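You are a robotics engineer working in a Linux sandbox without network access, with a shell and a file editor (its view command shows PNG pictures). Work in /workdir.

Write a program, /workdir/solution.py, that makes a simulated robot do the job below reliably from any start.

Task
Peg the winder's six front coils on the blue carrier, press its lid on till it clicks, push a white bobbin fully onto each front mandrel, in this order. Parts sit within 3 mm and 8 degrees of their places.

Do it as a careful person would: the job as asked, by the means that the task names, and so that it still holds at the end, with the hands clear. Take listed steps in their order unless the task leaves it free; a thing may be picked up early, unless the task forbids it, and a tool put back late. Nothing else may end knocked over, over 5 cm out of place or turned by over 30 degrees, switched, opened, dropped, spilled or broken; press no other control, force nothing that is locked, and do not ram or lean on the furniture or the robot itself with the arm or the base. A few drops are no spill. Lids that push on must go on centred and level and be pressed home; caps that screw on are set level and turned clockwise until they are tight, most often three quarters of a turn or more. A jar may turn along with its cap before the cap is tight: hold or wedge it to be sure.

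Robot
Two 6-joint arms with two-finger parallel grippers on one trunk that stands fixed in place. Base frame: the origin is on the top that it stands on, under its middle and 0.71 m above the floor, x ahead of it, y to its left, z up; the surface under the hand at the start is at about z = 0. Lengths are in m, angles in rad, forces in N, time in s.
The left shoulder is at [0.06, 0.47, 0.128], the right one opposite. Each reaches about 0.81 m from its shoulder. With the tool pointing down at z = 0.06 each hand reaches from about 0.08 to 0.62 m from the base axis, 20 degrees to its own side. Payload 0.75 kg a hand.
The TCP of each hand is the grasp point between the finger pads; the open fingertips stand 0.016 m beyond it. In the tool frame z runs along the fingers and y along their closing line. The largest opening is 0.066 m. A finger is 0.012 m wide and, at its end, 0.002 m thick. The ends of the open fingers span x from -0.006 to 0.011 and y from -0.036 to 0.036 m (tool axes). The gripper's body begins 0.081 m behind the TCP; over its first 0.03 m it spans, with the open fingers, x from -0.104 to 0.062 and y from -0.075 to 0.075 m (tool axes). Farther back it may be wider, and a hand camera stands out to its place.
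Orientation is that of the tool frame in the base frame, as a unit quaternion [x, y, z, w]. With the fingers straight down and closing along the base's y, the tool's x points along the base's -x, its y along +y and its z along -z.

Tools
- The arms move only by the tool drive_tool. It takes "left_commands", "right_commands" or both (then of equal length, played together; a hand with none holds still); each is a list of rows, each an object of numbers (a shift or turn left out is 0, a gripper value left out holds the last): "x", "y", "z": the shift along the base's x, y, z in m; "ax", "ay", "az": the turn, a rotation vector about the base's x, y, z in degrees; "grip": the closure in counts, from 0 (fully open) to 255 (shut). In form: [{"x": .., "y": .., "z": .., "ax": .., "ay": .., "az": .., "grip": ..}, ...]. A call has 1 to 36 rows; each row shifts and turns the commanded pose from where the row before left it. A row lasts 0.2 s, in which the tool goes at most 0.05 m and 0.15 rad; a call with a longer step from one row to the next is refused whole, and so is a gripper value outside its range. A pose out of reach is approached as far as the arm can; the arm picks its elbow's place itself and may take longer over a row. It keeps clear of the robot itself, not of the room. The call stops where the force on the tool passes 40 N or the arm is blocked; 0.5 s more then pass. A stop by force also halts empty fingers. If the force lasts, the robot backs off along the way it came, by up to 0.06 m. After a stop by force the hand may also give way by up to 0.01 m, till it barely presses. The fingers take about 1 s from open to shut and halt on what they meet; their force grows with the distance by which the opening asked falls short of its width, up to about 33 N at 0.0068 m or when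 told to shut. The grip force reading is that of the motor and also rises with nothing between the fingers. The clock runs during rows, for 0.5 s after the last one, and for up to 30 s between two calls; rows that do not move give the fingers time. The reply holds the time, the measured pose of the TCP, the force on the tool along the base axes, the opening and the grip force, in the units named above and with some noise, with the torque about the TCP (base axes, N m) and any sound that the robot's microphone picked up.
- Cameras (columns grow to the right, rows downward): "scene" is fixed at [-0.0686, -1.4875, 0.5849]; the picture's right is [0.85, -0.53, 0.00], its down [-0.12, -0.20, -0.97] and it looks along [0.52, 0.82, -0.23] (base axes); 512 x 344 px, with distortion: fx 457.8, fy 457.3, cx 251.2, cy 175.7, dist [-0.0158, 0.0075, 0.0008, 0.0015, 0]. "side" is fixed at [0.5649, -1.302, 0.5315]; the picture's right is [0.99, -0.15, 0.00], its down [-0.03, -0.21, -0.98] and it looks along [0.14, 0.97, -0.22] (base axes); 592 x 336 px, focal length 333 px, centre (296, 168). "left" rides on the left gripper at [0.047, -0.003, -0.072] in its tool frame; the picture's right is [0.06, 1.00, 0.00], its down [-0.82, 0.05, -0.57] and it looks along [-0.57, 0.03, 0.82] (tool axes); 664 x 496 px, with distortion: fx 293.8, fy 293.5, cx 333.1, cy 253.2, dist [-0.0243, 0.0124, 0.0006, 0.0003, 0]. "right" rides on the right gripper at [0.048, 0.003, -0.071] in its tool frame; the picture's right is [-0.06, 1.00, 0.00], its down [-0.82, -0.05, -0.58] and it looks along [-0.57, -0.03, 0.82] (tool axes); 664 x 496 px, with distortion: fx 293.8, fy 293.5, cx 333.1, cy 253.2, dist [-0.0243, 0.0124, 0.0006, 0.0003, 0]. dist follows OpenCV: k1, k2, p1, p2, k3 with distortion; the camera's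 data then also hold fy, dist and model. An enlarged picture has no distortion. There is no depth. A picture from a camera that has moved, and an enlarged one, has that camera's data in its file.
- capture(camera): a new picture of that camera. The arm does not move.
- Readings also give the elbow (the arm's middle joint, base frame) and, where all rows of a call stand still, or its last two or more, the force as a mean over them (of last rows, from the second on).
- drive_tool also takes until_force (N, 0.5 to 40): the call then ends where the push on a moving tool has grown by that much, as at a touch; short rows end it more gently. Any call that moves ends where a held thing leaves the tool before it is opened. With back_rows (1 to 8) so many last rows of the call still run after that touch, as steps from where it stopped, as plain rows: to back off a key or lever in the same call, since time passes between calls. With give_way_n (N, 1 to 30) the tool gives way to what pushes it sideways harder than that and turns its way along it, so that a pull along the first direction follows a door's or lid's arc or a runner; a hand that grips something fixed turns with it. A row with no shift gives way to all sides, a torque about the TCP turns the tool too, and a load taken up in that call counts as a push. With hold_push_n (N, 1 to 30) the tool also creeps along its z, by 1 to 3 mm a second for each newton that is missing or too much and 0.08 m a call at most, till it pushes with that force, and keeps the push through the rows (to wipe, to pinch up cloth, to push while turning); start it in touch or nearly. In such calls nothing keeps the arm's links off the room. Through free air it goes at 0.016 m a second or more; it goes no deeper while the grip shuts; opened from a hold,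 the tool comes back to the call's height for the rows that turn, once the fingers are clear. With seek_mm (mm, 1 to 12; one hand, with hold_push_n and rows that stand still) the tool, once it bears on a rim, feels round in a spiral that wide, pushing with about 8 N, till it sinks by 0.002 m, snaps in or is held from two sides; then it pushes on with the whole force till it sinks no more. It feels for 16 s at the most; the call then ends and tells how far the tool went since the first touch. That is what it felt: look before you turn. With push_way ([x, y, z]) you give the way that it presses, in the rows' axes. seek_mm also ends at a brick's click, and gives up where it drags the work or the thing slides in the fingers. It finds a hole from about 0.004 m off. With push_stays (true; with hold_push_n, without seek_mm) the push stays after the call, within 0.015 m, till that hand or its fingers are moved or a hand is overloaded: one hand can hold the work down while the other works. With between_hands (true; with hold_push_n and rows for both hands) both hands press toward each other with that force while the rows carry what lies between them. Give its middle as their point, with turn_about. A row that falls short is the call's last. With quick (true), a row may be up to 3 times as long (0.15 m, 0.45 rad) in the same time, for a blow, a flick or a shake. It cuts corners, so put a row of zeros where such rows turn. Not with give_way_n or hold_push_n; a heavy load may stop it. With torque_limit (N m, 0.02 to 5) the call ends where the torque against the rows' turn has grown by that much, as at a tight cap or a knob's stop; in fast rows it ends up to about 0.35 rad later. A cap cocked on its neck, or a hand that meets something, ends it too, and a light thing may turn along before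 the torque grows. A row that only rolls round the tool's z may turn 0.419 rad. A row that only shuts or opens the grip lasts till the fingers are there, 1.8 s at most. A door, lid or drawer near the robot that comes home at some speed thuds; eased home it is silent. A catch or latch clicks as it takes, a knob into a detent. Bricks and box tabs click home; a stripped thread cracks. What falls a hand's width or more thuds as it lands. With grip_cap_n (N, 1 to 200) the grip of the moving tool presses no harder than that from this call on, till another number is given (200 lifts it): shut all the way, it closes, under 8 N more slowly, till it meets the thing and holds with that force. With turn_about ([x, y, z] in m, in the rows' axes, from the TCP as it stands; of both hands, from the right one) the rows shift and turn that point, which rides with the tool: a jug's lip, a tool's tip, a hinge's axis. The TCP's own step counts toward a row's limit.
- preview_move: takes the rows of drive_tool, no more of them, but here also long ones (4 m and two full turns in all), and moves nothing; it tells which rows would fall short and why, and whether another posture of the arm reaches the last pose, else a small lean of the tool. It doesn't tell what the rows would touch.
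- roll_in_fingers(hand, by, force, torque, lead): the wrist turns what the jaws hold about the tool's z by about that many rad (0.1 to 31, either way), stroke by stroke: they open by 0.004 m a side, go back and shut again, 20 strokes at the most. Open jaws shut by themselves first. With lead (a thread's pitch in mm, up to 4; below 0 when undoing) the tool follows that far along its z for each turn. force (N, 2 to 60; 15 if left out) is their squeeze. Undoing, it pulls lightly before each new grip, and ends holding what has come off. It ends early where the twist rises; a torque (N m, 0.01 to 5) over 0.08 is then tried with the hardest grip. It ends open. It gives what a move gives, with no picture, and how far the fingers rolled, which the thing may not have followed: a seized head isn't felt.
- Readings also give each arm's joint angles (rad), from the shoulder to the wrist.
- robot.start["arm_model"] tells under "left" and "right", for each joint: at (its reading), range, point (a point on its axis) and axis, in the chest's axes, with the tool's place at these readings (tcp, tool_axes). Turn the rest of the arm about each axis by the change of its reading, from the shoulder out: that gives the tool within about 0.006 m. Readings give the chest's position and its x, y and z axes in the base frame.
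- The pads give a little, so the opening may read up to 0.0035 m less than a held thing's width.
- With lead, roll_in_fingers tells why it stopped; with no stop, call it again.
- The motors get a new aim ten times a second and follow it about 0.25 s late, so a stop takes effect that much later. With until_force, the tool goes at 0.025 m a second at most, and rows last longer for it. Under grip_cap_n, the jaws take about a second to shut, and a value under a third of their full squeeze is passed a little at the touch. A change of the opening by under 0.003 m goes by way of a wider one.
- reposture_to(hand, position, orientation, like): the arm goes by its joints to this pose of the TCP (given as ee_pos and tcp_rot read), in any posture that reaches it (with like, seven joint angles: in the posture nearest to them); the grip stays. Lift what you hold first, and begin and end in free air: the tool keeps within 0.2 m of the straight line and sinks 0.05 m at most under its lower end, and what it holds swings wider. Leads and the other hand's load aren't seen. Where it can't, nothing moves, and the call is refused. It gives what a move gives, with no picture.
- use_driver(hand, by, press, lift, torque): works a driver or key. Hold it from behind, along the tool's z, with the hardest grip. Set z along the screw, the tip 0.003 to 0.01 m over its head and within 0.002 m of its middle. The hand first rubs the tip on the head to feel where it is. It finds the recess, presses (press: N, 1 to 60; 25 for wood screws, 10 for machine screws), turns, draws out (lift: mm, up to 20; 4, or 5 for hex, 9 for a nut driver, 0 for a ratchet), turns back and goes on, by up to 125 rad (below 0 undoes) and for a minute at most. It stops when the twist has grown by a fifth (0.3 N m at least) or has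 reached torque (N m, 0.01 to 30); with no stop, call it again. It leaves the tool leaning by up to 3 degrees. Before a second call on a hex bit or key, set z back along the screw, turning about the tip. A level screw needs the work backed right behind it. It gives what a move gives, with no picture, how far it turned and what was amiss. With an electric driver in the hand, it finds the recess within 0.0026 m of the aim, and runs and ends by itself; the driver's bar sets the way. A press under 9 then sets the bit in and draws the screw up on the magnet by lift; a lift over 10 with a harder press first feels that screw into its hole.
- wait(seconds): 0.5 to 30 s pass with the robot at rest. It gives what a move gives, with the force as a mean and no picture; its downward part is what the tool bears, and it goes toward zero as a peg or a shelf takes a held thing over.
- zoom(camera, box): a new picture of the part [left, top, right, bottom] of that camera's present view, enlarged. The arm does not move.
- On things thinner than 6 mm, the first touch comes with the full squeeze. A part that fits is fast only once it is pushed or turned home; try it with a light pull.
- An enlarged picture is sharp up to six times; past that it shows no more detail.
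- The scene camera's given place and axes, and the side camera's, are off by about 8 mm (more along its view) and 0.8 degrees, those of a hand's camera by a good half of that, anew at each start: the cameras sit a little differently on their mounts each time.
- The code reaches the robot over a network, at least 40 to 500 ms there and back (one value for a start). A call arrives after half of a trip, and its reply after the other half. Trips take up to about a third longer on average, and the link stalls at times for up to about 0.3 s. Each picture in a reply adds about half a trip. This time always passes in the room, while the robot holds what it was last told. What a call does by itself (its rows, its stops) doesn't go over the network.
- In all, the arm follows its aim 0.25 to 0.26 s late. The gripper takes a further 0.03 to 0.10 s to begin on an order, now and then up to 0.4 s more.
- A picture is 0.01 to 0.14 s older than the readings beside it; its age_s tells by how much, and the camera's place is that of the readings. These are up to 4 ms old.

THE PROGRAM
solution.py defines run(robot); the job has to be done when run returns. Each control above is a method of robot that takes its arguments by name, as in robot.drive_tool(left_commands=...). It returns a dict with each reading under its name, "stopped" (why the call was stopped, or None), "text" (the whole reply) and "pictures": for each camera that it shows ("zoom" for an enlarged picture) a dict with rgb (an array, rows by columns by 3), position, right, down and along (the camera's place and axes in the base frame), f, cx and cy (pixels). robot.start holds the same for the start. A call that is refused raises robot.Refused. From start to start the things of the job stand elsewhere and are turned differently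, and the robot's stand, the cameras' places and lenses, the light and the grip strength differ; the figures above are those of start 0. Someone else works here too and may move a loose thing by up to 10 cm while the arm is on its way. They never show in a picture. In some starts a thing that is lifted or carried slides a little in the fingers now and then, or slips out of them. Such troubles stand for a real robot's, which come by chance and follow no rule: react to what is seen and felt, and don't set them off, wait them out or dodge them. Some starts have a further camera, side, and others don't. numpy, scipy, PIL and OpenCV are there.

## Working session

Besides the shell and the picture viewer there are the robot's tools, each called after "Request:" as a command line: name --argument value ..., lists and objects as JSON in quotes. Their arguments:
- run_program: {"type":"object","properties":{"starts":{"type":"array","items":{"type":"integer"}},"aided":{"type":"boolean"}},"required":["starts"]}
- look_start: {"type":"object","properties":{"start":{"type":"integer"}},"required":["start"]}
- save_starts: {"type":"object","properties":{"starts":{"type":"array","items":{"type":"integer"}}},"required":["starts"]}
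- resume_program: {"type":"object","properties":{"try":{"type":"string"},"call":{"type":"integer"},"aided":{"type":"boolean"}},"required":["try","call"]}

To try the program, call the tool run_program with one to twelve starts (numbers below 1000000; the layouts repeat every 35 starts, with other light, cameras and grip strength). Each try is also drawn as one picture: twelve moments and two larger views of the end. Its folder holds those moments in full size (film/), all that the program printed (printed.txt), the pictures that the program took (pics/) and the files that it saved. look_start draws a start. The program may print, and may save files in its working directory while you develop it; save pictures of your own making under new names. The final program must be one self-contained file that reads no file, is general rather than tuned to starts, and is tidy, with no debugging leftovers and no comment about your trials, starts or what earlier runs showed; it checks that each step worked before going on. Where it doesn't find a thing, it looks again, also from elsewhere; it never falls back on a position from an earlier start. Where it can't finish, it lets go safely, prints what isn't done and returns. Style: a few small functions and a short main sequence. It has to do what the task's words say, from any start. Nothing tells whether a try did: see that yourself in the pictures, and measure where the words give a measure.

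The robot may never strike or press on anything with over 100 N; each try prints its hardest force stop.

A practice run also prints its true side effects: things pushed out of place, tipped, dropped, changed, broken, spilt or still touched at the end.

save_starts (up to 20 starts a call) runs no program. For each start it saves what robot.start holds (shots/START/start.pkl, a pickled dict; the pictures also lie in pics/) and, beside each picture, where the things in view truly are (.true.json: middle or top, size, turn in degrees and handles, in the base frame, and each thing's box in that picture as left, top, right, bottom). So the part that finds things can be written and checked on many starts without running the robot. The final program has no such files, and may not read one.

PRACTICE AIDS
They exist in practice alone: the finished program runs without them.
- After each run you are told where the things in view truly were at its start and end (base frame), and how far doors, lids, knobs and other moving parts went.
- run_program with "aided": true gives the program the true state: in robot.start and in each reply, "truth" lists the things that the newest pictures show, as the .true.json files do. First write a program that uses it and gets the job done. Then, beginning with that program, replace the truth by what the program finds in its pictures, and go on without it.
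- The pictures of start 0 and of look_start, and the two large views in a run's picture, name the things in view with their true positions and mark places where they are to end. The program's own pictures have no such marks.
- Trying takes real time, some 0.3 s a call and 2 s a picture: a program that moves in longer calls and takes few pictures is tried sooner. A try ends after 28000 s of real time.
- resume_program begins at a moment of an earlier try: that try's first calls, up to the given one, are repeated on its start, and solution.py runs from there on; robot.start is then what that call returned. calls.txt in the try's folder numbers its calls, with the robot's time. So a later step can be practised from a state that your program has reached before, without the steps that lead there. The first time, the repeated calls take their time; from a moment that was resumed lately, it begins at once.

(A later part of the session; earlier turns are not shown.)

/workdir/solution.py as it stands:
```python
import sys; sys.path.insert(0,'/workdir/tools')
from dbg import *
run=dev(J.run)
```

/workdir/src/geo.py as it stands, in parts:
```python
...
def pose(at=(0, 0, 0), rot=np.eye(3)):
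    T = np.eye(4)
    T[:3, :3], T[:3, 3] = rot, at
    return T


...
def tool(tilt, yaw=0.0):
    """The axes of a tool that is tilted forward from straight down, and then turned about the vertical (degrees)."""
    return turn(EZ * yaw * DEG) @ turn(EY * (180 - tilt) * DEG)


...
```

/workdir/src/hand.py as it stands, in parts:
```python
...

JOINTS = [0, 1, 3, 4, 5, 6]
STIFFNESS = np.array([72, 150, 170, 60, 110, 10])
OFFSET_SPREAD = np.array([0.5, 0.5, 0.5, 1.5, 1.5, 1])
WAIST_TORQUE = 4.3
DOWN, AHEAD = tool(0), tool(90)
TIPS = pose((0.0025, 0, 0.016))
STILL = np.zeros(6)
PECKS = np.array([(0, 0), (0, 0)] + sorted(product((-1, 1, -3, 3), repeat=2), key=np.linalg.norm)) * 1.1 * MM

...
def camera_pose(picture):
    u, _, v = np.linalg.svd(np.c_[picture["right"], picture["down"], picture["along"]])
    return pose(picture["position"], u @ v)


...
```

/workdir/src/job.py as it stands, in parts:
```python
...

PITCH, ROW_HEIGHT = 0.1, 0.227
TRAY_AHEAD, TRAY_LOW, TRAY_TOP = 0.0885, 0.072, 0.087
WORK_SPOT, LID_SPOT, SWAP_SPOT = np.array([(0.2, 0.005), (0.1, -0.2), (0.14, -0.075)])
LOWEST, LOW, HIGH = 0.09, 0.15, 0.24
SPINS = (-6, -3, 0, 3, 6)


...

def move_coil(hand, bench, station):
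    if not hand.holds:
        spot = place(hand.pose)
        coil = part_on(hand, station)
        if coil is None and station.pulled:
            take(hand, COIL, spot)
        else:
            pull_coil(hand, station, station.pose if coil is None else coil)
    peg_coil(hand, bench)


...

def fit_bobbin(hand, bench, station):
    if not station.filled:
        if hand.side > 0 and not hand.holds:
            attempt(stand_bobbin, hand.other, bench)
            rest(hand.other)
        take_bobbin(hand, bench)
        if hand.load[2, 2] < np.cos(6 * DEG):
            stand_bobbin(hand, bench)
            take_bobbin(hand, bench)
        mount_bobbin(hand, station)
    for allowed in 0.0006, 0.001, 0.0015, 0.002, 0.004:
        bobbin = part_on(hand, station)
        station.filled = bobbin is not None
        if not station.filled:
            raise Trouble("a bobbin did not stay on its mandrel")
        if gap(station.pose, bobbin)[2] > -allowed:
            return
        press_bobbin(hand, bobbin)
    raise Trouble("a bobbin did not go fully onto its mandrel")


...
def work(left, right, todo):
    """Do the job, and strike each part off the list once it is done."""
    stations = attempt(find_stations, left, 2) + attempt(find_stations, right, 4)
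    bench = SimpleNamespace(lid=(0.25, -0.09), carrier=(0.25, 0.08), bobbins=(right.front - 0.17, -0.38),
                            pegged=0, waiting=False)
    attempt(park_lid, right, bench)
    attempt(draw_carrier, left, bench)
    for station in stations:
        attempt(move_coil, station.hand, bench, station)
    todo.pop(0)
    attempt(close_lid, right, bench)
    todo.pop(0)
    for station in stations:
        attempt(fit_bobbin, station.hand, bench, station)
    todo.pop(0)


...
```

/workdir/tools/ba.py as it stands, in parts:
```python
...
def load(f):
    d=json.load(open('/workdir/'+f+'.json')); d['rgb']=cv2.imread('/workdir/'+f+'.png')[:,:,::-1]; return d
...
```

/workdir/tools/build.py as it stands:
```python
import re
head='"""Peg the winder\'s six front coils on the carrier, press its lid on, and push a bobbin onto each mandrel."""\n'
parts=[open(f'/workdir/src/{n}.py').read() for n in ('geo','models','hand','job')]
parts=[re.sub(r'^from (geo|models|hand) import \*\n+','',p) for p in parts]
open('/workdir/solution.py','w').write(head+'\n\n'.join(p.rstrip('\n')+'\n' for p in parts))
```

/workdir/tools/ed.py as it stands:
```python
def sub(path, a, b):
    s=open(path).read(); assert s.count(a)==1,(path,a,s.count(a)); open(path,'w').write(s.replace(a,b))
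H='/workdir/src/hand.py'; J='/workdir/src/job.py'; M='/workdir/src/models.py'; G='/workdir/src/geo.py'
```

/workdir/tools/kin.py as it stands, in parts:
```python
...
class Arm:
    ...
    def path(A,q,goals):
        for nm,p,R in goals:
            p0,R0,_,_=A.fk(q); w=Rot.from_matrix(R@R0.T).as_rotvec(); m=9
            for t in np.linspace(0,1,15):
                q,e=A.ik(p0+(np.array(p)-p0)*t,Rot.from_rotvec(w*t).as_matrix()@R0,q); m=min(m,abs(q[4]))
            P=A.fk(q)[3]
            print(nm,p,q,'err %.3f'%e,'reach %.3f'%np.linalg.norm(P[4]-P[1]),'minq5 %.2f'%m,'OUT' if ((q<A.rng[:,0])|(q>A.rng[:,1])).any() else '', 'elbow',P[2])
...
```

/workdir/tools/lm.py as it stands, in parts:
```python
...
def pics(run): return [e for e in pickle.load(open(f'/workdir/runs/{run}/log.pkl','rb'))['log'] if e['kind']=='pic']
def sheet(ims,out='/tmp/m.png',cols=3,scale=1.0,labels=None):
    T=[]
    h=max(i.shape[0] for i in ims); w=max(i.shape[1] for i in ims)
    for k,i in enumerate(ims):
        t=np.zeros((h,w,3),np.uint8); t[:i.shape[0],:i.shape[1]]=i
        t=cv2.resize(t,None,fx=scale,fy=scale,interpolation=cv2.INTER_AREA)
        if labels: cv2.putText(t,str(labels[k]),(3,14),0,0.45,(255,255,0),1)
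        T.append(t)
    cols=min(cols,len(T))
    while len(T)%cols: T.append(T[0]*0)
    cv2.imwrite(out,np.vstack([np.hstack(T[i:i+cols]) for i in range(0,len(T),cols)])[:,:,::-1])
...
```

```bash
cd /workdir && cp -r src old/src_ctx10b && python - <<'E'
import sys; sys.path.insert(0,'tools')
from ed import *
sub(H,'''JOINTS = [0, 1, 3, 4, 5, 6]
STIFFNESS = np.array([72, 150, 170, 60, 110, 10])
OFFSET_SPREAD = np.array([0.5, 0.5, 0.5, 1.5, 1.5, 1])
WAIST_TORQUE = 4.3
DOWN, AHEAD = tool(0), tool(90)
TIPS = pose((0.0025, 0, 0.016))
STILL = np.zeros(6)
PECKS =''','''JOINTS = [0, 1, 3, 4, 5, 6]  # those of the readings that move
STIFFNESS = np.array([72, 150, 170, 60, 110, 10])  # of each joint, N m per rad
OFFSET_SPREAD = np.array([0.5, 0.5, 0.5, 1.5, 1.5, 1])  # how far each joint may be off its reading, relatively
WAIST_TORQUE = 4.3  # the most that is asked of the first joint, N m
DOWN, AHEAD = tool(0), tool(90)
TIPS = pose((0.0025, 0, 0.016))  # the point between the fingertips, from the TCP
STILL = np.zeros(6)
PECKS =''')
sub(J,'''PITCH, ROW_HEIGHT = 0.1, 0.227
TRAY_AHEAD, TRAY_LOW, TRAY_TOP = 0.0885, 0.072, 0.087
WORK_SPOT, LID_SPOT, SWAP_SPOT = np.array([(0.2, 0.005), (0.1, -0.2), (0.14, -0.075)])
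LOWEST, LOW, HIGH = 0.09, 0.15, 0.24
SPINS = (-6, -3, 0, 3, 6)
''','''PITCH, ROW_HEIGHT = 0.1, 0.227  # of the winder's front mandrels
TRAY_AHEAD, TRAY_LOW, TRAY_TOP = 0.0885, 0.072, 0.087  # the tray's edge before the coils, and its heights
WORK_SPOT = np.array([0.2, 0.005])  # where the carrier is filled
LID_SPOT = np.array([0.1, -0.2])  # where the lid waits
SWAP_SPOT = np.array([0.14, -0.075])  # where the right hand stands a bobbin for the left one
LOWEST, LOW, HIGH = 0.09, 0.15, 0.24  # heights to look at the table from
SPINS = (-6, -3, 0, 3, 6)  # turns that a search tries, degrees
''')
sub(J,'''    """Do the job, and strike each part off the list once it is done."""
''','''    """Do the job, and strike each part off the list once it is done. The bench tells where to look first."""
''')
sub(J,'''def move_coil(hand, bench, station):
''','''def move_coil(hand, bench, station):
    """Bring a station's coil to the carrier. One that fell on the way is sought on the table."""
''')
sub(J,'''def fit_bobbin(hand, bench, station):
''','''def fit_bobbin(hand, bench, station):
    """Mount a bobbin at a station, and press it till it is seen to sit as deep as the coil did."""
''')
E
python tools/build.py && awk 'length>120{print FNR": "length}' solution.py; wc -l solution.py; python -c "
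import ast;ast.parse(open('solution.py').read());import solution;print(solution.run)"; grep -n "open(\|import \|print(" solution.py; grep -n "#" solution.py | cut -c1-140; grep -niE "start [0-9]|trial|earlier|debug|todo" solution.py; cp solution.py old/solution_built_ctx10a.py
```

```text
1082 solution.py
<function run at 0x7f65024cc220>
2:from collections import namedtuple
3:from contextlib import suppress
4:from itertools import product
5:from types import SimpleNamespace
7:import cv2
8:import numpy as np
9:from scipy.ndimage import gaussian_filter1d
10:from scipy.spatial import ConvexHull
11:from scipy.spatial.transform import Rotation
1079:        print(f"Stopped, as {trouble}. Not done: {', '.join(todo)}.")
18:# ---------------------------------------------------------------- poses (4 x 4 matrices)
71:# ---------------------------------------------------------------- wire models of the things (mm)
123:# ---------------------------------------------------------------- pictures and model fitting
227:# ---------------------------------------------------------------- the things
228:# Each has its origin amid its top or outer face, z into it and y along its length.
305:# span: of a picture of it; least: the share of its edges that must show in it; width, depth: of the grip on it;
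306:# height: as it stands on the table; colour, outline: of a patch that it shows at each of these levels
318:# ---------------------------------------------------------------- an arm with its gripper and camera
320:JOINTS = [0, 1, 3, 4, 5, 6]  # those of the readings that move
321:STIFFNESS = np.array([72, 150, 170, 60, 110, 10])  # of each joint, N m per rad
322:OFFSET_SPREAD = np.array([0.5, 0.5, 0.5, 1.5, 1.5, 1])  # how far each joint may be off its reading, relatively
323:WAIST_TORQUE = 4.3  # the most that is asked of the first joint, N m
325:TIPS = pose((0.0025, 0, 0.016))  # the point between the fingertips, from the TCP
577:# ---------------------------------------------------------------- the bench
579:PITCH, ROW_HEIGHT = 0.1, 0.227  # of the winder's front mandrels
580:TRAY_AHEAD, TRAY_LOW, TRAY_TOP = 0.0885, 0.072, 0.087  # the tray's edge before the coils, and its heights
581:WORK_SPOT = np.array([0.2, 0.005])  # where the carrier is filled
582:LID_SPOT = np.array([0.1, -0.2])  # where the lid waits
583:SWAP_SPOT = np.array([0.14, -0.075])  # where the right hand stands a bobbin for the left one
584:LOWEST, LOW, HIGH = 0.09, 0.15, 0.24  # heights to look at the table from
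585:SPINS = (-6, -3, 0, 3, 6)  # turns that a search tries, degrees
626:# ---------------------------------------------------------------- finding things
725:# ---------------------------------------------------------------- taking and leaving things
852:# ---------------------------------------------------------------- the carrier and its lid
931:# ---------------------------------------------------------------- coils and bobbins
1045:# ---------------------------------------------------------------- the job
1047:def work(left, right, todo):
1056:    todo.pop(0)
1058:    todo.pop(0)
1061:    todo.pop(0)
1075:    todo = ["pegging all six coils", "pressing the lid on", "mounting all six bobbins"]
1077:        work(left, right, todo)
1079:        print(f"Stopped, as {trouble}. Not done: {', '.join(todo)}.")
```

```bash
cd /workdir && sed -i 's/\btodo\b/remaining/g' src/job.py && python tools/build.py && python - <<'E'
import ast,collections
t=ast.parse(open('solution.py').read()); c=collections.Counter()
for n in t.body:
    if isinstance(n,(ast.FunctionDef,ast.ClassDef)): c[n.name]+=1
    if isinstance(n,ast.Assign):
        for x in ast.walk(n.targets[0]):
            if isinstance(x,ast.Name): c[x.id]+=1
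print('duplicates',[k for k,v in c.items() if v>1])
E
awk 'length>120{print FNR": "length}' solution.py; tail -40 solution.py; cp solution.py old/solution_built_ctx10a.py; ls runs | sed 's/.*_start//' | sort -nu | tr '\n' ' '
```

```text
duplicates []


# ---------------------------------------------------------------- the job

def work(left, right, remaining):
    """Do the job, and strike each part off the list once it is done. The bench tells where to look first."""
    stations = attempt(find_stations, left, 2) + attempt(find_stations, right, 4)
    bench = SimpleNamespace(lid=(0.25, -0.09), carrier=(0.25, 0.08), bobbins=(right.front - 0.17, -0.38),
                            pegged=0, waiting=False)
    attempt(park_lid, right, bench)
    attempt(draw_carrier, left, bench)
    for station in stations:
        attempt(move_coil, station.hand, bench, station)
    remaining.pop(0)
    attempt(close_lid, right, bench)
    remaining.pop(0)
    for station in stations:
        attempt(fit_bobbin, station.hand, bench, station)
    remaining.pop(0)


def clear_hand(hand):
    """Stand on the table whatever the hand still holds, and take the hand away."""
    rest(hand.other)
    if hand.holds:
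        put_down(hand, LID_SPOT if hand.holds is LID else SWAP_SPOT)
    rest(hand)


def run(robot):
    left, right = Hand(robot, "left"), Hand(robot, "right")
    left.other, right.other = right, left
    remaining = ["pegging all six coils", "pressing the lid on", "mounting all six bobbins"]
    try:
        work(left, right, remaining)
    except (Trouble, robot.Refused) as trouble:
        print(f"Stopped, as {trouble}. Not done: {', '.join(remaining)}.")
    for hand in right, left:
        with suppress(Trouble, robot.Refused):
            clear_hand(hand)
0 1 2 3 4 5 6 7 8 9 10 11 12 13 14 15 16 17 18 19 20 21 22 23 24 25 26 27 28 29 30 31 32 33 34 35 39 40 41 42 43 44 45 46 47 48 49 50 51 52 53 54 55 56 57 58 59 60 61 62 63 64 65 66 67 68 69 70 71 72 73 74 75 76 77 78 79 80 81 82 83 84 85 86 87 88 89 90 91 92 93 94 95 96 97 98 99 100 101 102 103 104 105 106 107 108 109 110 111 112 113 114 115 116 134 135 136 137 138 139 200 201 202 203 204 205 206 207 208 209 210 211 212 213 214 215 216 217 218 219 220 221 300 301 302 303 420 
```

Request:
run_program --starts '[140,141,142,143,144,145,146,147,148,149,150,151]'

```text
start 140: the program ran to its end; ended at 990 s after 593 calls; force stops 0; side effects: none; picture: runs/046_start140/film.png
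truly, at the start (base frame, m): blue coil carrier middle [0.235, 0.048, 0.013], turned -88.0 degrees; wound coil middle [0.398, 0.074, 0.227], turned -90.0 degrees; wound coil middle [0.398, -0.026, 0.227], turned -90.0 degrees; wound coil middle [0.398, -0.126, 0.227], turned -90.0 degrees; wound coil middle [0.398, -0.226, 0.227], turned -90.0 degrees; wound coil middle [0.398, -0.326, 0.227], turned -90.0 degrees; wound coil middle [0.398, -0.426, 0.227], turned -90.0 degrees; clear carrier lid middle [0.233, -0.118, 0.024], turned -101.0 degrees; wound coil middle [0.635, -0.126, 0.297], turned -90.0 degrees; wound coil middle [0.635, -0.226, 0.297], turned -90.0 degrees; wound coil middle [0.635, -0.326, 0.297], turned -90.0 degrees; wound coil middle [0.635, -0.426, 0.297], turned -90.0 degrees; white bobbin middle [0.26, -0.381, 0.019], turned -91.0 degrees; white bobbin middle [0.259, -0.425, 0.019], turned -91.0 degrees; white bobbin middle [0.259, -0.469, 0.019], turned -91.0 degrees; white bobbin middle [0.218, -0.38, 0.019], turned -91.0 degrees
truly, at the end (base frame, m): blue coil carrier middle [0.198, 0.057, 0.013], turned -89.0 degrees; wound coil middle [0.218, 0.101, 0.021], turned -89.0 degrees; wound coil middle [0.177, 0.101, 0.021], turned -90.0 degrees; wound coil middle [0.219, 0.057, 0.021], turned -90.0 degrees; wound coil middle [0.177, 0.057, 0.021], turned -89.0 degrees; wound coil middle [0.219, 0.013, 0.021], turned -90.0 degrees; wound coil middle [0.177, 0.013, 0.021], turned -90.0 degrees; clear carrier lid middle [0.198, 0.057, 0.03], turned -89.0 degrees; wound coil middle [0.635, -0.126, 0.297], turned -90.0 degrees; wound coil middle [0.635, -0.226, 0.297], turned -90.0 degrees; wound coil middle [0.635, -0.326, 0.297],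 turned -90.0 degrees; wound coil middle [0.635, -0.426, 0.297], turned -90.0 degrees; white bobbin middle [0.399, 0.074, 0.227], turned -90.0 degrees; white bobbin middle [0.399, -0.026, 0.227], turned -90.0 degrees; white bobbin middle [0.399, -0.426, 0.227], turned -90.0 degrees; white bobbin middle [0.399, -0.126, 0.227], turned -90.0 degrees

start 141: the program ran to its end; ended at 881 s after 625 calls; force stops 0; side effects: none; picture: runs/046_start141/film.png
truly, at the start (base frame, m): blue coil carrier middle [0.223, 0.114, 0.013], turned -2.0 degrees; wound coil middle [0.398, 0.124, 0.227], turned -90.0 degrees; wound coil middle [0.398, 0.024, 0.227], turned -90.0 degrees; wound coil middle [0.398, -0.076, 0.227], turned -90.0 degrees; wound coil middle [0.398, -0.176, 0.227], turned -90.0 degrees; wound coil middle [0.398, -0.276, 0.227], turned -90.0 degrees; wound coil middle [0.398, -0.376, 0.227], turned -90.0 degrees; clear carrier lid middle [0.236, -0.074, 0.024], turned -77.0 degrees; wound coil middle [0.635, 0.124, 0.297], turned -90.0 degrees; wound coil middle [0.635, 0.024, 0.297], turned -90.0 degrees; wound coil middle [0.635, -0.076, 0.297], turned -90.0 degrees; wound coil middle [0.635, -0.176, 0.297], turned -90.0 degrees; wound coil middle [0.635, -0.276, 0.297], turned -90.0 degrees; wound coil middle [0.635, -0.376, 0.297], turned -90.0 degrees; white bobbin middle [0.209, -0.362, 0.019], turned -58.0 degrees; white bobbin middle [0.232, -0.4, 0.019], turned -58.0 degrees
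truly, at the end (base frame, m): blue coil carrier middle [0.202, 0.061, 0.013], turned -91.0 degrees; wound coil middle [0.223, 0.105, 0.021], turned -91.0 degrees; wound coil middle [0.181, 0.106, 0.021], turned -91.0 degrees; wound coil middle [0.223, 0.061, 0.021], turned -91.0 degrees; wound coil middle [0.181, 0.061, 0.021], turned -91.0 degrees; wound coil middle [0.222, 0.017, 0.021], turned -90.0 degrees; wound coil middle [0.18, 0.017, 0.021], turned -90.0 degrees; clear carrier lid middle [0.202, 0.061, 0.03], turned -91.0 degrees; wound coil middle [0.635, 0.124, 0.297], turned -90.0 degrees; wound coil middle [0.635, 0.024, 0.297], turned -90.0 degrees; wound coil middle [0.635, -0.076, 0.297], turned -90.0 degrees; wound coil middle [0.635, -0.176, 0.297], turned -90.0 degrees; wound coil middle [0.635, -0.276, 0.297], turned -90.0 degrees; wound coil middle [0.635, -0.376, 0.297], turned -90.0 degrees; white bobbin middle [0.399, -0.276, 0.227], turned -90.0 degrees; white bobbin middle [0.399, 0.024, 0.227], turned -90.0 degrees

start 142: the program ran to its end; ended at 769 s after 571 calls; force stops 0; side effects: none; picture: runs/046_start142/film.png
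truly, at the start (base frame, m): blue coil carrier middle [0.241, 0.098, 0.013], turned -96.0 degrees; wound coil middle [0.448, 0.124, 0.227], turned -90.0 degrees; wound coil middle [0.448, 0.024, 0.227], turned -90.0 degrees; wound coil middle [0.448, -0.076, 0.227], turned -90.0 degrees; wound coil middle [0.448, -0.176, 0.227], turned -90.0 degrees; wound coil middle [0.448, -0.276, 0.227], turned -90.0 degrees; wound coil middle [0.448, -0.376, 0.227], turned -90.0 degrees; clear carrier lid middle [0.296, -0.074, 0.024], turned -115.0 degrees; wound coil middle [0.685, 0.124, 0.297], turned -90.0 degrees; wound coil middle [0.685, 0.024, 0.297], turned -90.0 degrees; wound coil middle [0.685, -0.076, 0.297], turned -90.0 degrees; wound coil middle [0.685, -0.176, 0.297], turned -90.0 degrees; wound coil middle [0.685, -0.276, 0.297], turned -90.0 degrees; wound coil middle [0.685, -0.376, 0.297], turned -90.0 degrees; white bobbin middle [0.295, -0.351, 0.019], turned -105.0 degrees; white bobbin middle [0.284, -0.393, 0.019], turned -105.0 degrees
truly, at the end (base frame, m): blue coil carrier middle [0.202, 0.051, 0.013], turned -90.0 degrees; wound coil middle [0.223, 0.095, 0.021], turned -89.0 degrees; wound coil middle [0.181, 0.095, 0.021], turned -90.0 degrees; wound coil middle [0.223, 0.051, 0.021], turned -89.0 degrees; wound coil middle [0.181, 0.051, 0.021], turned -89.0 degrees; wound coil middle [0.223, 0.007, 0.021], turned -90.0 degrees; wound coil middle [0.181, 0.007, 0.021], turned -89.0 degrees; clear carrier lid middle [0.202, 0.051, 0.03], turned -90.0 degrees; wound coil middle [0.685, 0.124, 0.297], turned -90.0 degrees; wound coil middle [0.685, 0.024, 0.297], turned -90.0 degrees; wound coil middle [0.685, -0.076, 0.297], turned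 -90.0 degrees; wound coil middle [0.685, -0.176, 0.297], turned -90.0 degrees; wound coil middle [0.685, -0.276, 0.297], turned -90.0 degrees; wound coil middle [0.685, -0.376, 0.297], turned -90.0 degrees; white bobbin middle [0.449, 0.124, 0.227], turned -90.0 degrees; white bobbin middle [0.449, 0.024, 0.227], turned -90.0 degrees

start 143: the program ran to its end; ended at 841 s after 620 calls; force stops 0; side effects: none; picture: runs/046_start143/film.png
truly, at the start (base frame, m): blue coil carrier middle [0.25, 0.092, 0.013], turned -78.0 degrees; wound coil middle [0.448, 0.124, 0.227], turned -90.0 degrees; wound coil middle [0.448, 0.024, 0.227], turned -90.0 degrees; wound coil middle [0.448, -0.076, 0.227], turned -90.0 degrees; wound coil middle [0.448, -0.176, 0.227], turned -90.0 degrees; wound coil middle [0.448, -0.276, 0.227], turned -90.0 degrees; wound coil middle [0.448, -0.376, 0.227], turned -90.0 degrees; clear carrier lid middle [0.316, -0.077, 0.024], turned -96.0 degrees; wound coil middle [0.685, 0.124, 0.297], turned -90.0 degrees; wound coil middle [0.685, 0.024, 0.297], turned -90.0 degrees; wound coil middle [0.685, -0.076, 0.297], turned -90.0 degrees; wound coil middle [0.685, -0.176, 0.297], turned -90.0 degrees; wound coil middle [0.685, -0.276, 0.297], turned -90.0 degrees; wound coil middle [0.685, -0.376, 0.297], turned -90.0 degrees; white bobbin middle [0.302, -0.33, 0.019], turned -101.0 degrees; white bobbin middle [0.294, -0.374, 0.019], turned -101.0 degrees
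truly, at the end (base frame, m): blue coil carrier middle [0.199, 0.056, 0.013], turned -90.0 degrees; wound coil middle [0.22, 0.1, 0.021], turned -90.0 degrees; wound coil middle [0.179, 0.1, 0.021], turned -90.0 degrees; wound coil middle [0.22, 0.056, 0.021], turned -90.0 degrees; wound coil middle [0.178, 0.056, 0.021], turned -90.0 degrees; wound coil middle [0.22, 0.012, 0.021], turned -90.0 degrees; wound coil middle [0.178, 0.012, 0.021], turned -90.0 degrees; clear carrier lid middle [0.199, 0.056, 0.03], turned -90.0 degrees; wound coil middle [0.685, 0.124, 0.297], turned -90.0 degrees; wound coil middle [0.685, 0.024, 0.297], turned -90.0 degrees; wound coil middle [0.685, -0.076, 0.297], turned -90.0 degrees; wound coil middle [0.685, -0.176, 0.297], turned -90.0 degrees; wound coil middle [0.685, -0.276, 0.297], turned -90.0 degrees; wound coil middle [0.685, -0.376, 0.297], turned -90.0 degrees; white bobbin middle [0.449, 0.124, 0.227], turned -90.0 degrees; white bobbin middle [0.449, 0.024, 0.227], turned -90.0 degrees

start 144: the program ran to its end; ended at 857 s after 626 calls; force stops 0; side effects: none; picture: runs/046_start144/film.png
truly, at the start (base frame, m): blue coil carrier middle [0.266, 0.086, 0.013], turned -90.0 degrees; wound coil middle [0.398, 0.124, 0.227], turned -90.0 degrees; wound coil middle [0.398, 0.024, 0.227], turned -90.0 degrees; wound coil middle [0.398, -0.076, 0.227], turned -90.0 degrees; wound coil middle [0.398, -0.176, 0.227], turned -90.0 degrees; wound coil middle [0.398, -0.276, 0.227], turned -90.0 degrees; wound coil middle [0.398, -0.376, 0.227], turned -90.0 degrees; clear carrier lid middle [0.21, -0.075, 0.024], turned -90.0 degrees; wound coil middle [0.635, 0.124, 0.297], turned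 -90.0 degrees; wound coil middle [0.635, 0.024, 0.297], turned -90.0 degrees; wound coil middle [0.635, -0.076, 0.297], turned -90.0 degrees; wound coil middle [0.635, -0.176, 0.297], turned -90.0 degrees; wound coil middle [0.635, -0.276, 0.297], turned -90.0 degrees; wound coil middle [0.635, -0.376, 0.297], turned -90.0 degrees; white bobbin middle [0.222, -0.311, 0.019], turned -87.0 degrees; white bobbin middle [0.224, -0.355, 0.019], turned -87.0 degrees
truly, at the end (base frame, m): blue coil carrier middle [0.207, 0.051, 0.013], turned -91.0 degrees; wound coil middle [0.187, 0.096, 0.021], turned -91.0 degrees; wound coil middle [0.228, 0.051, 0.021], turned -90.0 degrees; wound coil middle [0.186, 0.051, 0.021], turned -91.0 degrees; wound coil middle [0.227, 0.007, 0.021], turned -91.0 degrees; wound coil middle [0.185, 0.008, 0.021], turned -91.0 degrees; clear carrier lid middle [0.207, 0.051, 0.03], turned -91.0 degrees; wound coil middle [0.635, 0.124, 0.297], turned -90.0 degrees; wound coil middle [0.635, 0.024, 0.297], turned -90.0 degrees; wound coil middle [0.635, -0.076, 0.297], turned -90.0 degrees; wound coil middle [0.635, -0.176, 0.297], turned -90.0 degrees; wound coil middle [0.635, -0.276, 0.297], turned -90.0 degrees; wound coil middle [0.635, -0.376, 0.297], turned -90.0 degrees; white bobbin middle [0.399, -0.376, 0.227], turned -90.0 degrees; white bobbin middle [0.399, 0.024, 0.227], turned -90.0 degrees; white bobbin middle [0.399, 0.124, 0.227], turned -90.0 degrees

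start 145: the program ran to its end; ended at 778 s after 590 calls; force stops 0; side effects: none; picture: runs/046_start145/film.png
truly, at the start (base frame, m): blue coil carrier middle [0.307, 0.085, 0.013], turned -107.0 degrees; wound coil middle [0.448, 0.124, 0.227], turned -90.0 degrees; wound coil middle [0.448, 0.024, 0.227], turned -90.0 degrees; wound coil middle [0.448, -0.076, 0.227], turned -90.0 degrees; wound coil middle [0.448, -0.176, 0.227], turned -90.0 degrees; wound coil middle [0.448, -0.276, 0.227], turned -90.0 degrees; wound coil middle [0.448, -0.376, 0.227], turned -90.0 degrees; clear carrier lid middle [0.271, -0.082, 0.024], turned -24.0 degrees; wound coil middle [0.685, -0.076, 0.297], turned -90.0 degrees; wound coil middle [0.685, -0.176, 0.297], turned -90.0 degrees; wound coil middle [0.685, -0.276, 0.297], turned -90.0 degrees; wound coil middle [0.685, -0.376, 0.297], turned -90.0 degrees; white bobbin middle [0.307, -0.367, 0.019], turned -119.0 degrees; white bobbin middle [0.286, -0.405, 0.019], turned -119.0 degrees; white bobbin middle [0.265, -0.444, 0.019], turned -119.0 degrees; white bobbin middle [0.271, -0.346, 0.019], turned -119.0 degrees
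truly, at the end (base frame, m): blue coil carrier middle [0.197, 0.05, 0.013], turned -89.0 degrees; wound coil middle [0.217, 0.095, 0.021], turned -89.0 degrees; wound coil middle [0.175, 0.094, 0.021], turned -89.0 degrees; wound coil middle [0.218, 0.051, 0.021], turned -89.0 degrees; wound coil middle [0.176, 0.05, 0.021], turned -89.0 degrees; wound coil middle [0.219, 0.007, 0.021], turned -89.0 degrees; wound coil middle [0.177, 0.006, 0.021], turned -88.0 degrees; clear carrier lid middle [0.197, 0.05, 0.03], turned -89.0 degrees; wound coil middle [0.685, -0.076, 0.297], turned -90.0 degrees; wound coil middle [0.685, -0.176, 0.297], turned -90.0 degrees; wound coil middle [0.685, -0.276, 0.297], turned -90.0 degrees; wound coil middle [0.685, -0.376, 0.297], turned -90.0 degrees; white bobbin middle [0.449, 0.124, 0.227], turned -90.0 degrees; white bobbin middle [0.449, 0.024, 0.227], turned -90.0 degrees; white bobbin middle [0.449, -0.276, 0.227], turned -90.0 degrees; white bobbin middle [0.449, -0.376, 0.227], turned -90.0 degrees

start 146: the program ran to its end; ended at 776 s after 603 calls; force stops 0; side effects: none; picture: runs/046_start146/film.png
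truly, at the start (base frame, m): blue coil carrier middle [0.311, 0.087, 0.013], turned -90.0 degrees; wound coil middle [0.448, 0.124, 0.227], turned -90.0 degrees; wound coil middle [0.448, 0.024, 0.227], turned -90.0 degrees; wound coil middle [0.448, -0.076, 0.227], turned -90.0 degrees; wound coil middle [0.448, -0.176, 0.227], turned -90.0 degrees; wound coil middle [0.448, -0.276, 0.227], turned -90.0 degrees; wound coil middle [0.448, -0.376, 0.227], turned -90.0 degrees; clear carrier lid middle [0.283, -0.079, 0.024], turned -94.0 degrees; wound coil middle [0.685, 0.124, 0.297], turned -90.0 degrees; wound coil middle [0.685, 0.024, 0.297], turned -90.0 degrees; wound coil middle [0.685, -0.076, 0.297], turned -90.0 degrees; wound coil middle [0.685, -0.176, 0.297], turned -90.0 degrees; wound coil middle [0.685, -0.276, 0.297], turned -90.0 degrees; wound coil middle [0.685, -0.376, 0.297], turned -90.0 degrees; white bobbin middle [0.251, -0.357, 0.019], turned -61.0 degrees; white bobbin middle [0.273, -0.396, 0.019], turned -61.0 degrees
truly, at the end (base frame, m): blue coil carrier middle [0.21, 0.055, 0.013], turned -91.0 degrees; wound coil middle [0.232, 0.098, 0.021], turned -91.0 degrees; wound coil middle [0.19, 0.099, 0.021], turned -91.0 degrees; wound coil middle [0.231, 0.054, 0.021], turned -92.0 degrees; wound coil middle [0.189, 0.055, 0.021], turned -92.0 degrees; wound coil middle [0.23, 0.01, 0.021], turned -91.0 degrees; wound coil middle [0.188, 0.011, 0.021], turned -91.0 degrees; clear carrier lid middle [0.21, 0.055, 0.03], turned -92.0 degrees; wound coil middle [0.685, 0.124, 0.297], turned -90.0 degrees; wound coil middle [0.685, 0.024, 0.297], turned -90.0 degrees; wound coil middle [0.685, -0.076, 0.297], turned -90.0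 degrees; wound coil middle [0.685, -0.176, 0.297], turned -90.0 degrees; wound coil middle [0.685, -0.276, 0.297], turned -90.0 degrees; wound coil middle [0.685, -0.376, 0.297], turned -90.0 degrees; white bobbin middle [0.449, -0.276, 0.227], turned -90.0 degrees; white bobbin middle [0.449, 0.024, 0.227], turned -90.0 degrees

start 147: the program ran to its end; ended at 761 s after 567 calls; force stops 0; side effects: none; picture: runs/046_start147/film.png
truly, at the start (base frame, m): blue coil carrier middle [0.265, 0.098, 0.013], turned -97.0 degrees; wound coil middle [0.448, 0.124, 0.227], turned -90.0 degrees; wound coil middle [0.448, 0.024, 0.227], turned -90.0 degrees; wound coil middle [0.448, -0.076, 0.227], turned -90.0 degrees; wound coil middle [0.448, -0.176, 0.227], turned -90.0 degrees; wound coil middle [0.448, -0.276, 0.227], turned -90.0 degrees; wound coil middle [0.448, -0.376, 0.227], turned -90.0 degrees; clear carrier lid middle [0.258, -0.07, 0.024], turned -87.0 degrees; wound coil middle [0.685, 0.124, 0.297], turned -90.0 degrees; wound coil middle [0.685, 0.024, 0.297], turned -90.0 degrees; wound coil middle [0.685, -0.076, 0.297], turned -90.0 degrees; wound coil middle [0.685, -0.176, 0.297], turned -90.0 degrees; wound coil middle [0.685, -0.276, 0.297], turned -90.0 degrees; wound coil middle [0.685, -0.376, 0.297], turned -90.0 degrees; white bobbin middle [0.297, -0.361, 0.019], turned -108.0 degrees; white bobbin middle [0.284, -0.403, 0.019], turned -108.0 degrees
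truly, at the end (base frame, m): blue coil carrier middle [0.202, 0.063, 0.013], turned -90.0 degrees; wound coil middle [0.223, 0.107, 0.021], turned -90.0 degrees; wound coil middle [0.181, 0.107, 0.021], turned -90.0 degrees; wound coil middle [0.223, 0.063, 0.021], turned -91.0 degrees; wound coil middle [0.181, 0.063, 0.021], turned -90.0 degrees; wound coil middle [0.223, 0.019, 0.021], turned -90.0 degrees; wound coil middle [0.18, 0.019, 0.021], turned -90.0 degrees; clear carrier lid middle [0.202, 0.063, 0.03], turned -91.0 degrees; wound coil middle [0.685, 0.124, 0.297], turned -90.0 degrees; wound coil middle [0.685, 0.024, 0.297], turned -90.0 degrees; wound coil middle [0.685, -0.076, 0.297], turned -90.0 degrees; wound coil middle [0.685, -0.176, 0.297], turned -90.0 degrees; wound coil middle [0.685, -0.276, 0.297], turned -90.0 degrees; wound coil middle [0.685, -0.376, 0.297], turned -90.0 degrees; white bobbin middle [0.449, 0.124, 0.227], turned -90.0 degrees; white bobbin middle [0.449, 0.024, 0.227], turned -90.0 degrees

start 148: the program ran to its end; ended at 794 s after 587 calls; force stops 0; side effects: none; picture: runs/046_start148/film.png
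truly, at the start (base frame, m): blue coil carrier middle [0.221, 0.084, 0.013], turned -91.0 degrees; wound coil middle [0.448, 0.124, 0.227], turned -90.0 degrees; wound coil middle [0.448, 0.024, 0.227], turned -90.0 degrees; wound coil middle [0.448, -0.076, 0.227], turned -90.0 degrees; wound coil middle [0.448, -0.176, 0.227], turned -90.0 degrees; wound coil middle [0.448, -0.276, 0.227], turned -90.0 degrees; wound coil middle [0.448, -0.376, 0.227], turned -90.0 degrees; clear carrier lid middle [0.268, -0.08, 0.024], turned -94.0 degrees; wound coil middle [0.685, 0.024, 0.297], turned -90.0 degrees; wound coil middle [0.685, -0.076, 0.297], turned -90.0 degrees; wound coil middle [0.685, -0.176, 0.297], turned -90.0 degrees; wound coil middle [0.685, -0.276, 0.297], turned -90.0 degrees; wound coil middle [0.685, -0.376, 0.297], turned -90.0 degrees; white bobbin middle [0.284, -0.326, 0.019], turned -106.0 degrees; white bobbin middle [0.272, -0.368, 0.019], turned -106.0 degrees; white bobbin middle [0.26, -0.411, 0.019], turned -106.0 degrees
truly, at the end (base frame, m): blue coil carrier middle [0.207, 0.053, 0.013], turned -91.0 degrees; wound coil middle [0.228, 0.097, 0.021], turned -91.0 degrees; wound coil middle [0.186, 0.097, 0.021], turned -91.0 degrees; wound coil middle [0.228, 0.053, 0.021], turned -91.0 degrees; wound coil middle [0.186, 0.054, 0.021], turned -91.0 degrees; wound coil middle [0.227, 0.009, 0.021], turned -91.0 degrees; wound coil middle [0.185, 0.01, 0.021], turned -91.0 degrees; clear carrier lid middle [0.207, 0.053, 0.03], turned -91.0 degrees; wound coil middle [0.685, 0.024, 0.297], turned -90.0 degrees; wound coil middle [0.685, -0.076, 0.297], turned -90.0 degrees; wound coil middle [0.685, -0.176, 0.297], turned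 -90.0 degrees; wound coil middle [0.685, -0.276, 0.297], turned -90.0 degrees; wound coil middle [0.685, -0.376, 0.297], turned -90.0 degrees; white bobbin middle [0.449, 0.124, 0.227], turned -90.0 degrees; white bobbin middle [0.449, 0.024, 0.227], turned -90.0 degrees; white bobbin middle [0.449, -0.376, 0.227], turned -90.0 degrees

start 149: the program ran to its end; ended at 776 s after 587 calls; force stops 0; side effects: none; picture: runs/046_start149/film.png
truly, at the start (base frame, m): blue coil carrier middle [0.283, 0.087, 0.013], turned -97.0 degrees; wound coil middle [0.448, 0.124, 0.227], turned -90.0 degrees; wound coil middle [0.448, 0.024, 0.227], turned -90.0 degrees; wound coil middle [0.448, -0.076, 0.227], turned -90.0 degrees; wound coil middle [0.448, -0.176, 0.227], turned -90.0 degrees; wound coil middle [0.448, -0.276, 0.227], turned -90.0 degrees; wound coil middle [0.448, -0.376, 0.227], turned -90.0 degrees; clear carrier lid middle [0.268, -0.074, 0.024], turned -90.0 degrees; wound coil middle [0.685, 0.124, 0.297], turned -90.0 degrees; wound coil middle [0.685, -0.076, 0.297], turned -90.0 degrees; wound coil middle [0.685, -0.176, 0.297], turned -90.0 degrees; wound coil middle [0.685, -0.276, 0.297], turned -90.0 degrees; wound coil middle [0.685, -0.376, 0.297], turned -90.0 degrees; white bobbin middle [0.259, -0.356, 0.019], turned -96.0 degrees; white bobbin middle [0.255, -0.4, 0.019], turned -96.0 degrees; white bobbin middle [0.25, -0.444, 0.019], turned -96.0 degrees
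truly, at the end (base frame, m): blue coil carrier middle [0.208, 0.054, 0.013], turned -92.0 degrees; wound coil middle [0.23, 0.097, 0.021], turned -91.0 degrees; wound coil middle [0.188, 0.098, 0.021], turned -92.0 degrees; wound coil middle [0.229, 0.053, 0.021], turned -92.0 degrees; wound coil middle [0.187, 0.054, 0.021], turned -92.0 degrees; wound coil middle [0.228, 0.009, 0.021], turned -92.0 degrees; wound coil middle [0.186, 0.01, 0.021], turned -92.0 degrees; clear carrier lid middle [0.208, 0.054, 0.03], turned -92.0 degrees; wound coil middle [0.685, 0.124, 0.297], turned -90.0 degrees; wound coil middle [0.685, -0.076, 0.297], turned -90.0 degrees; wound coil middle [0.685, -0.176, 0.297], turned -90.0 degrees; wound coil middle [0.685, -0.276, 0.297], turned -90.0 degrees; wound coil middle [0.685, -0.376, 0.297], turned -90.0 degrees; white bobbin middle [0.449, 0.124, 0.227], turned -90.0 degrees; white bobbin middle [0.449, 0.024, 0.227], turned -90.0 degrees; white bobbin middle [0.449, -0.376, 0.227], turned -90.0 degrees

start 150: the program ran to its end; ended at 850 s after 626 calls; force stops 0; side effects: none; picture: runs/046_start150/film.png
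truly, at the start (base frame, m): blue coil carrier middle [0.292, 0.095, 0.013], turned -105.0 degrees; wound coil middle [0.448, 0.124, 0.227], turned -90.0 degrees; wound coil middle [0.448, 0.024, 0.227], turned -90.0 degrees; wound coil middle [0.448, -0.076, 0.227], turned -90.0 degrees; wound coil middle [0.448, -0.176, 0.227], turned -90.0 degrees; wound coil middle [0.448, -0.276, 0.227], turned -90.0 degrees; wound coil middle [0.448, -0.376, 0.227], turned -90.0 degrees; clear carrier lid middle [0.281, -0.077, 0.024], turned -82.0 degrees; wound coil middle [0.685, 0.124, 0.297], turned -90.0 degrees; wound coil middle [0.685, 0.024, 0.297], turned -90.0 degrees; wound coil middle [0.685, -0.076, 0.297], turned -90.0 degrees; wound coil middle [0.685, -0.176, 0.297], turned -90.0 degrees; wound coil middle [0.685, -0.276, 0.297], turned -90.0 degrees; wound coil middle [0.685, -0.376, 0.297], turned -90.0 degrees; white bobbin middle [0.304, -0.333, 0.019], turned -119.0 degrees; white bobbin middle [0.283, -0.372, 0.019], turned -119.0 degrees
truly, at the end (base frame, m): blue coil carrier middle [0.212, 0.057, 0.013], turned -92.0 degrees; wound coil middle [0.235, 0.1, 0.021], turned -92.0 degrees; wound coil middle [0.193, 0.101, 0.021], turned -92.0 degrees; wound coil middle [0.233, 0.056, 0.021], turned -92.0 degrees; wound coil middle [0.191, 0.057, 0.021], turned -91.0 degrees; wound coil middle [0.232, 0.012, 0.021], turned -91.0 degrees; wound coil middle [0.19, 0.013, 0.021], turned -91.0 degrees; clear carrier lid middle [0.212, 0.057, 0.03], turned -92.0 degrees; wound coil middle [0.685, 0.124, 0.297], turned -90.0 degrees; wound coil middle [0.685, 0.024, 0.297], turned -90.0 degrees; wound coil middle [0.685, -0.076, 0.297], turned -90.0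 degrees; wound coil middle [0.685, -0.176, 0.297], turned -90.0 degrees; wound coil middle [0.685, -0.276, 0.297], turned -90.0 degrees; wound coil middle [0.685, -0.376, 0.297], turned -90.0 degrees; white bobbin middle [0.449, 0.124, 0.227], turned -90.0 degrees; white bobbin middle [0.449, 0.024, 0.227], turned -90.0 degrees

start 151: the program ran to its end; ended at 972 s after 608 calls; force stops 0; side effects: none; picture: runs/046_start151/film.png
truly, at the start (base frame, m): blue coil carrier middle [0.263, 0.094, 0.013], turned -79.0 degrees; wound coil middle [0.398, 0.124, 0.227], turned -90.0 degrees; wound coil middle [0.398, 0.024, 0.227], turned -90.0 degrees; wound coil middle [0.398, -0.076, 0.227], turned -90.0 degrees; wound coil middle [0.398, -0.176, 0.227], turned -90.0 degrees; wound coil middle [0.398, -0.276, 0.227], turned -90.0 degrees; wound coil middle [0.398, -0.376, 0.227], turned -90.0 degrees; clear carrier lid middle [0.222, -0.073, 0.024], turned -92.0 degrees; wound coil middle [0.635, 0.124, 0.297], turned -90.0 degrees; wound coil middle [0.635, 0.024, 0.297], turned -90.0 degrees; wound coil middle [0.635, -0.076, 0.297], turned -90.0 degrees; wound coil middle [0.635, -0.176, 0.297], turned -90.0 degrees; wound coil middle [0.635, -0.276, 0.297], turned -90.0 degrees; wound coil middle [0.635, -0.376, 0.297], turned -90.0 degrees; white bobbin middle [0.263, -0.334, 0.019], turned -87.0 degrees; white bobbin middle [0.265, -0.378, 0.019], turned -87.0 degrees
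truly, at the end (base frame, m): blue coil carrier middle [0.202, 0.057, 0.013], turned -89.0 degrees; wound coil middle [0.221, 0.102, 0.021], turned -89.0 degrees; wound coil middle [0.179, 0.101, 0.021], turned -89.0 degrees; wound coil middle [0.222, 0.057, 0.021], turned -89.0 degrees; wound coil middle [0.181, 0.057, 0.021], turned -88.0 degrees; wound coil middle [0.224, 0.013, 0.021], turned -89.0 degrees; wound coil middle [0.182, 0.013, 0.021], turned -89.0 degrees; clear carrier lid middle [0.202, 0.057, 0.03], turned -89.0 degrees; wound coil middle [0.635, 0.124, 0.297], turned -90.0 degrees; wound coil middle [0.635, 0.024, 0.297], turned -90.0 degrees; wound coil middle [0.635, -0.076, 0.297], turned -90.0 degrees; wound coil middle [0.635, -0.176, 0.297], turned -90.0 degrees; wound coil middle [0.635, -0.276, 0.297], turned -90.0 degrees; wound coil middle [0.635, -0.376, 0.297], turned -90.0 degrees; white bobbin middle [0.399, -0.376, 0.227], turned -90.0 degrees; white bobbin middle [0.399, 0.124, 0.227], turned -90.0 degrees
```

```bash
cd /workdir && wc -c runs/046_*/printed.txt | tail -13; head -12 runs/046_start140/calls.txt | cut -c1-220; tail -8 runs/046_start140/calls.txt | cut -c1-220; ls runs/046_start140/pics | tail -8; ls runs/046_start140/pics | wc -l; grep -ciE "left the tool|thud" runs/046_*/calls.txt; grep -ci "snap" runs/046_*/calls.txt
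```

```text
0 runs/046_start140/printed.txt
0 runs/046_start141/printed.txt
0 runs/046_start142/printed.txt
0 runs/046_start143/printed.txt
0 runs/046_start144/printed.txt
0 runs/046_start145/printed.txt
0 runs/046_start146/printed.txt
0 runs/046_start147/printed.txt
0 runs/046_start148/printed.txt
0 runs/046_start149/printed.txt
0 runs/046_start150/printed.txt
0 runs/046_start151/printed.txt
0 total
1 5.2 s drive_tool
2 5.6 s zoom
3 6.5 s zoom
4 8.5 s drive_tool
5 8.9 s zoom
6 9.9 s zoom
7 15.4 s drive_tool
8 19.7 s drive_tool
9 20.1 s zoom
10 20.9 s zoom
11 22.7 s drive_tool
12 23.2 s zoom
586 977.1 s drive_tool
587 978.4 s drive_tool
588 980.3 s drive_tool
589 981.6 s drive_tool
590 983.5 s drive_tool
591 984.8 s drive_tool
592 985.2 s zoom
593 989.3 s drive_tool
621_zoom.json
621_zoom.png
623_zoom.json
623_zoom.png
625_zoom.json
625_zoom.png
647_zoom.json
647_zoom.png
276
runs/046_start140/calls.txt:0
runs/046_start141/calls.txt:0
runs/046_start142/calls.txt:0
runs/046_start143/calls.txt:0
runs/046_start144/calls.txt:0
runs/046_start145/calls.txt:0
runs/046_start146/calls.txt:0
runs/046_start147/calls.txt:0
runs/046_start148/calls.txt:0
runs/046_start149/calls.txt:0
runs/046_start150/calls.txt:0
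runs/046_start151/calls.txt:0
runs/046_start140/calls.txt:0
runs/046_start141/calls.txt:0
runs/046_start142/calls.txt:0
runs/046_start143/calls.txt:0
runs/046_start144/calls.txt:0
runs/046_start145/calls.txt:0
runs/046_start146/calls.txt:0
runs/046_start147/calls.txt:0
runs/046_start148/calls.txt:0
runs/046_start149/calls.txt:0
runs/046_start150/calls.txt:0
runs/046_start151/calls.txt:0
```

```bash
cd /workdir && cat runs/046_start140/pics/647_zoom.json | head -c 600; echo; cat > tools/final_check.py <<'E'
"""dev only: from a built run's own pictures: the sequence of looks, and a sheet with the last look at each mandrel"""
import glob,json,sys,os,numpy as np,cv2
rows=[]
for d in sorted(glob.glob(f'/workdir/runs/{sys.argv[1]}_start*')):
    pics=[]
    for f in sorted(glob.glob(d+'/pics/*.json')):
        j=json.load(open(f)); n=os.path.basename(f)
        if n.startswith('000'): continue
        pics.append((f[:-5]+'.png','zoom' in n,np.array(j['position']),np.array(j['along']),j))
    seq=''
    for f,z,p,a,j in pics:
        seq+='C' if not z else ('m' if p[2]>0.24 and a[0]>0.5 else 't')
    # last level look of each run of level looks that follows a table capture
    last=[i for i in range(len(seq)) if seq[i]=='m' and (i+1==len(seq) or seq[i+1]!='m')]
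    six=last[-6:]
    print(os.path.basename(d),seq)
    print('   y of last six',[int(pics[i][2][1]*1e3) for i in six])
    tiles=[]
    for i in six:
        im=cv2.imread(pics[i][0]); h,w=im.shape[:2]
        tiles.append(cv2.resize(im[h//5:h*4//5,w//2-h*3//10:w//2+h*3//10],(110,110),interpolation=cv2.INTER_AREA))
    r=np.hstack(tiles); cv2.putText(r,d.split('start')[-1],(2,14),0,0.5,(0,255,255),1); rows.append(r)
h=(len(rows)+1)//2; rows+= [rows[0]*0]*(2*h-len(rows))
cv2.imwrite('/tmp/m.png',np.hstack([np.vstack(rows[:h]),np.zeros((110*h,12,3),np.uint8),np.vstack(rows[h:])]))
E
python tools/final_check.py 046
```

```text
{"position": [0.2448, -0.4231, 0.1866], "right": [0.0043, 0.9975, 0.0707], "down": [-0.5801, -0.055, 0.8126], "along": [0.8144, -0.0445, 0.5785], "f": 944.2, "cx": 368.1, "cy": 550.1, "age_s": 0.035}
046_start140 ttttttttttCtttCtttttCtttttttCtttttttCtttttttCtttttttCtttttttCttttCtCmttttttCttttttCtttttttCtttCttttttCttttttCmmtttttCmCttttttCtCtttttt
   y of last six [-197, -378, -375]
046_start141 ttttttttCtttCtttttCtttttttCtttttttCtttttttCtttttttCtttttttCttttCtCmttttttCtttCttttttCtttCttttttCttttCttttttCmtttCttttttCmtttttCttCtttttt
   y of last six [-199, -379, -378]
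046_start142 ttttttttttCtttCtttttCtttttttCtttttttCtttttttCtttttttCtttttttCttttCtCmttttttCttttCttttttCttttCttttttCttttttCmtttttCmmmtttttCmttttt
   y of last six [-199, -379, -375, -374]
046_start143 ttttttttCtttCtttttCtttttttCtttttttCtttttttCtttttttCtttttttCttttCtCmtttttttCttttCttttttCttttCttttttCttttttCmmttttttCmmtttttCmmmttttt
   y of last six [-198, -380, -376, -374]
046_start144 ttttttttCtttCtttttCtttttttCtttttttCtttttttCtttttttCtttttttCttttCtCmttttttCttttCttttttCttttttCmmmCtttCttttttCttttttCmtttCttttttCmmCttttttCtttCtttttt
   y of last six [-197, -374, -378, -372]
046_start145 ttttttttCtttCtttttCtttttttCtttttttCtttttttCtttttttCtttttttCttttCtCmtttttttCttttCttttttCtttCttttttCttttttCmmtttttCmmtttttCttttttt
   y of last six [-196, -377, -377]
046_start146 ttttttttCtttCtttttCtttttttCtttttttCtttttttCtttttttCtttttttCttttCtCmttCtCmCCCtCttttttttCtttttCttttttCtttCtttttttCttttttCmtttttCmtttttCttmmCttttttttt
   y of last six [-198, -197, -379, -376, -374]
046_start147 ttttttttCtttCtttttCtttttttCtttttttCtttttttCtttttttCtttttttCttttCtCmttttttCtttCttttttCttttCttttttCttttttCmtttttCmmtttttCttttttt
   y of last six [-196, -376, -374]
046_start148 ttttttttCtttCtttttCtttttttCtttttttCtttttttCtttttttCtttttttCttttCtCmtCtCCCCtCttttttttCtttttCttttttCttttCttttttCttttttCmmtttttCmmtttttCtttttttt
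   y of last six [-197, -379, -375]
046_start149 ttttttttttCtttCttCtCmCtttttCtttttttCtttttttCtttttttCtttttttCtttttttCttttCtCmtttttttCtttttCttttttCttttCttttttCttttttCmCmtttttCmmtttttCttmttttt
   y of last six [83, -198, -381, -425, -377, -375]
046_start150 ttttttttCtttCtttttCtttttttCtttttttCtttttttCtttttttCtttttttCttttCtCmttttttCtttttCttttttCtttCttttttCttttttCmtttttCmtttttCttttttt
   y of last six [-199, -381, -374]
046_start151 ttttttttCtttCtttttCtttttttCtttttttCtttttttCtttttttCtttttttCttttCtCmtttttttCttttCttttttCtttttCttttttCttttttCmtttttCmtttttCtttttt
   y of last six [-198, -379, -375]Traceback (most recent call last):
  File "/workdir/tools/final_check.py", line 24, in <module>
    cv2.imwrite('/tmp/m.png',np.hstack([np.vstack(rows[:h]),np.zeros((110*h,12,3),np.uint8),np.vstack(rows[h:])]))
                                        ~~~~~~~~~^^^^^^^^^^
    return _nx.concatenate(arrs, 0, dtype=dtype, casting=casting)
           ~~~~~~~~~~~~~~~^^^^^^^^^^^^^^^^^^^^^^^^^^^^^^^^^^^^^^^
ValueError: all the input array dimensions except for the concatenation axis must match exactly, but along dimension 1, the array at index 0 has size 330 and the array at index 2 has size 440
```

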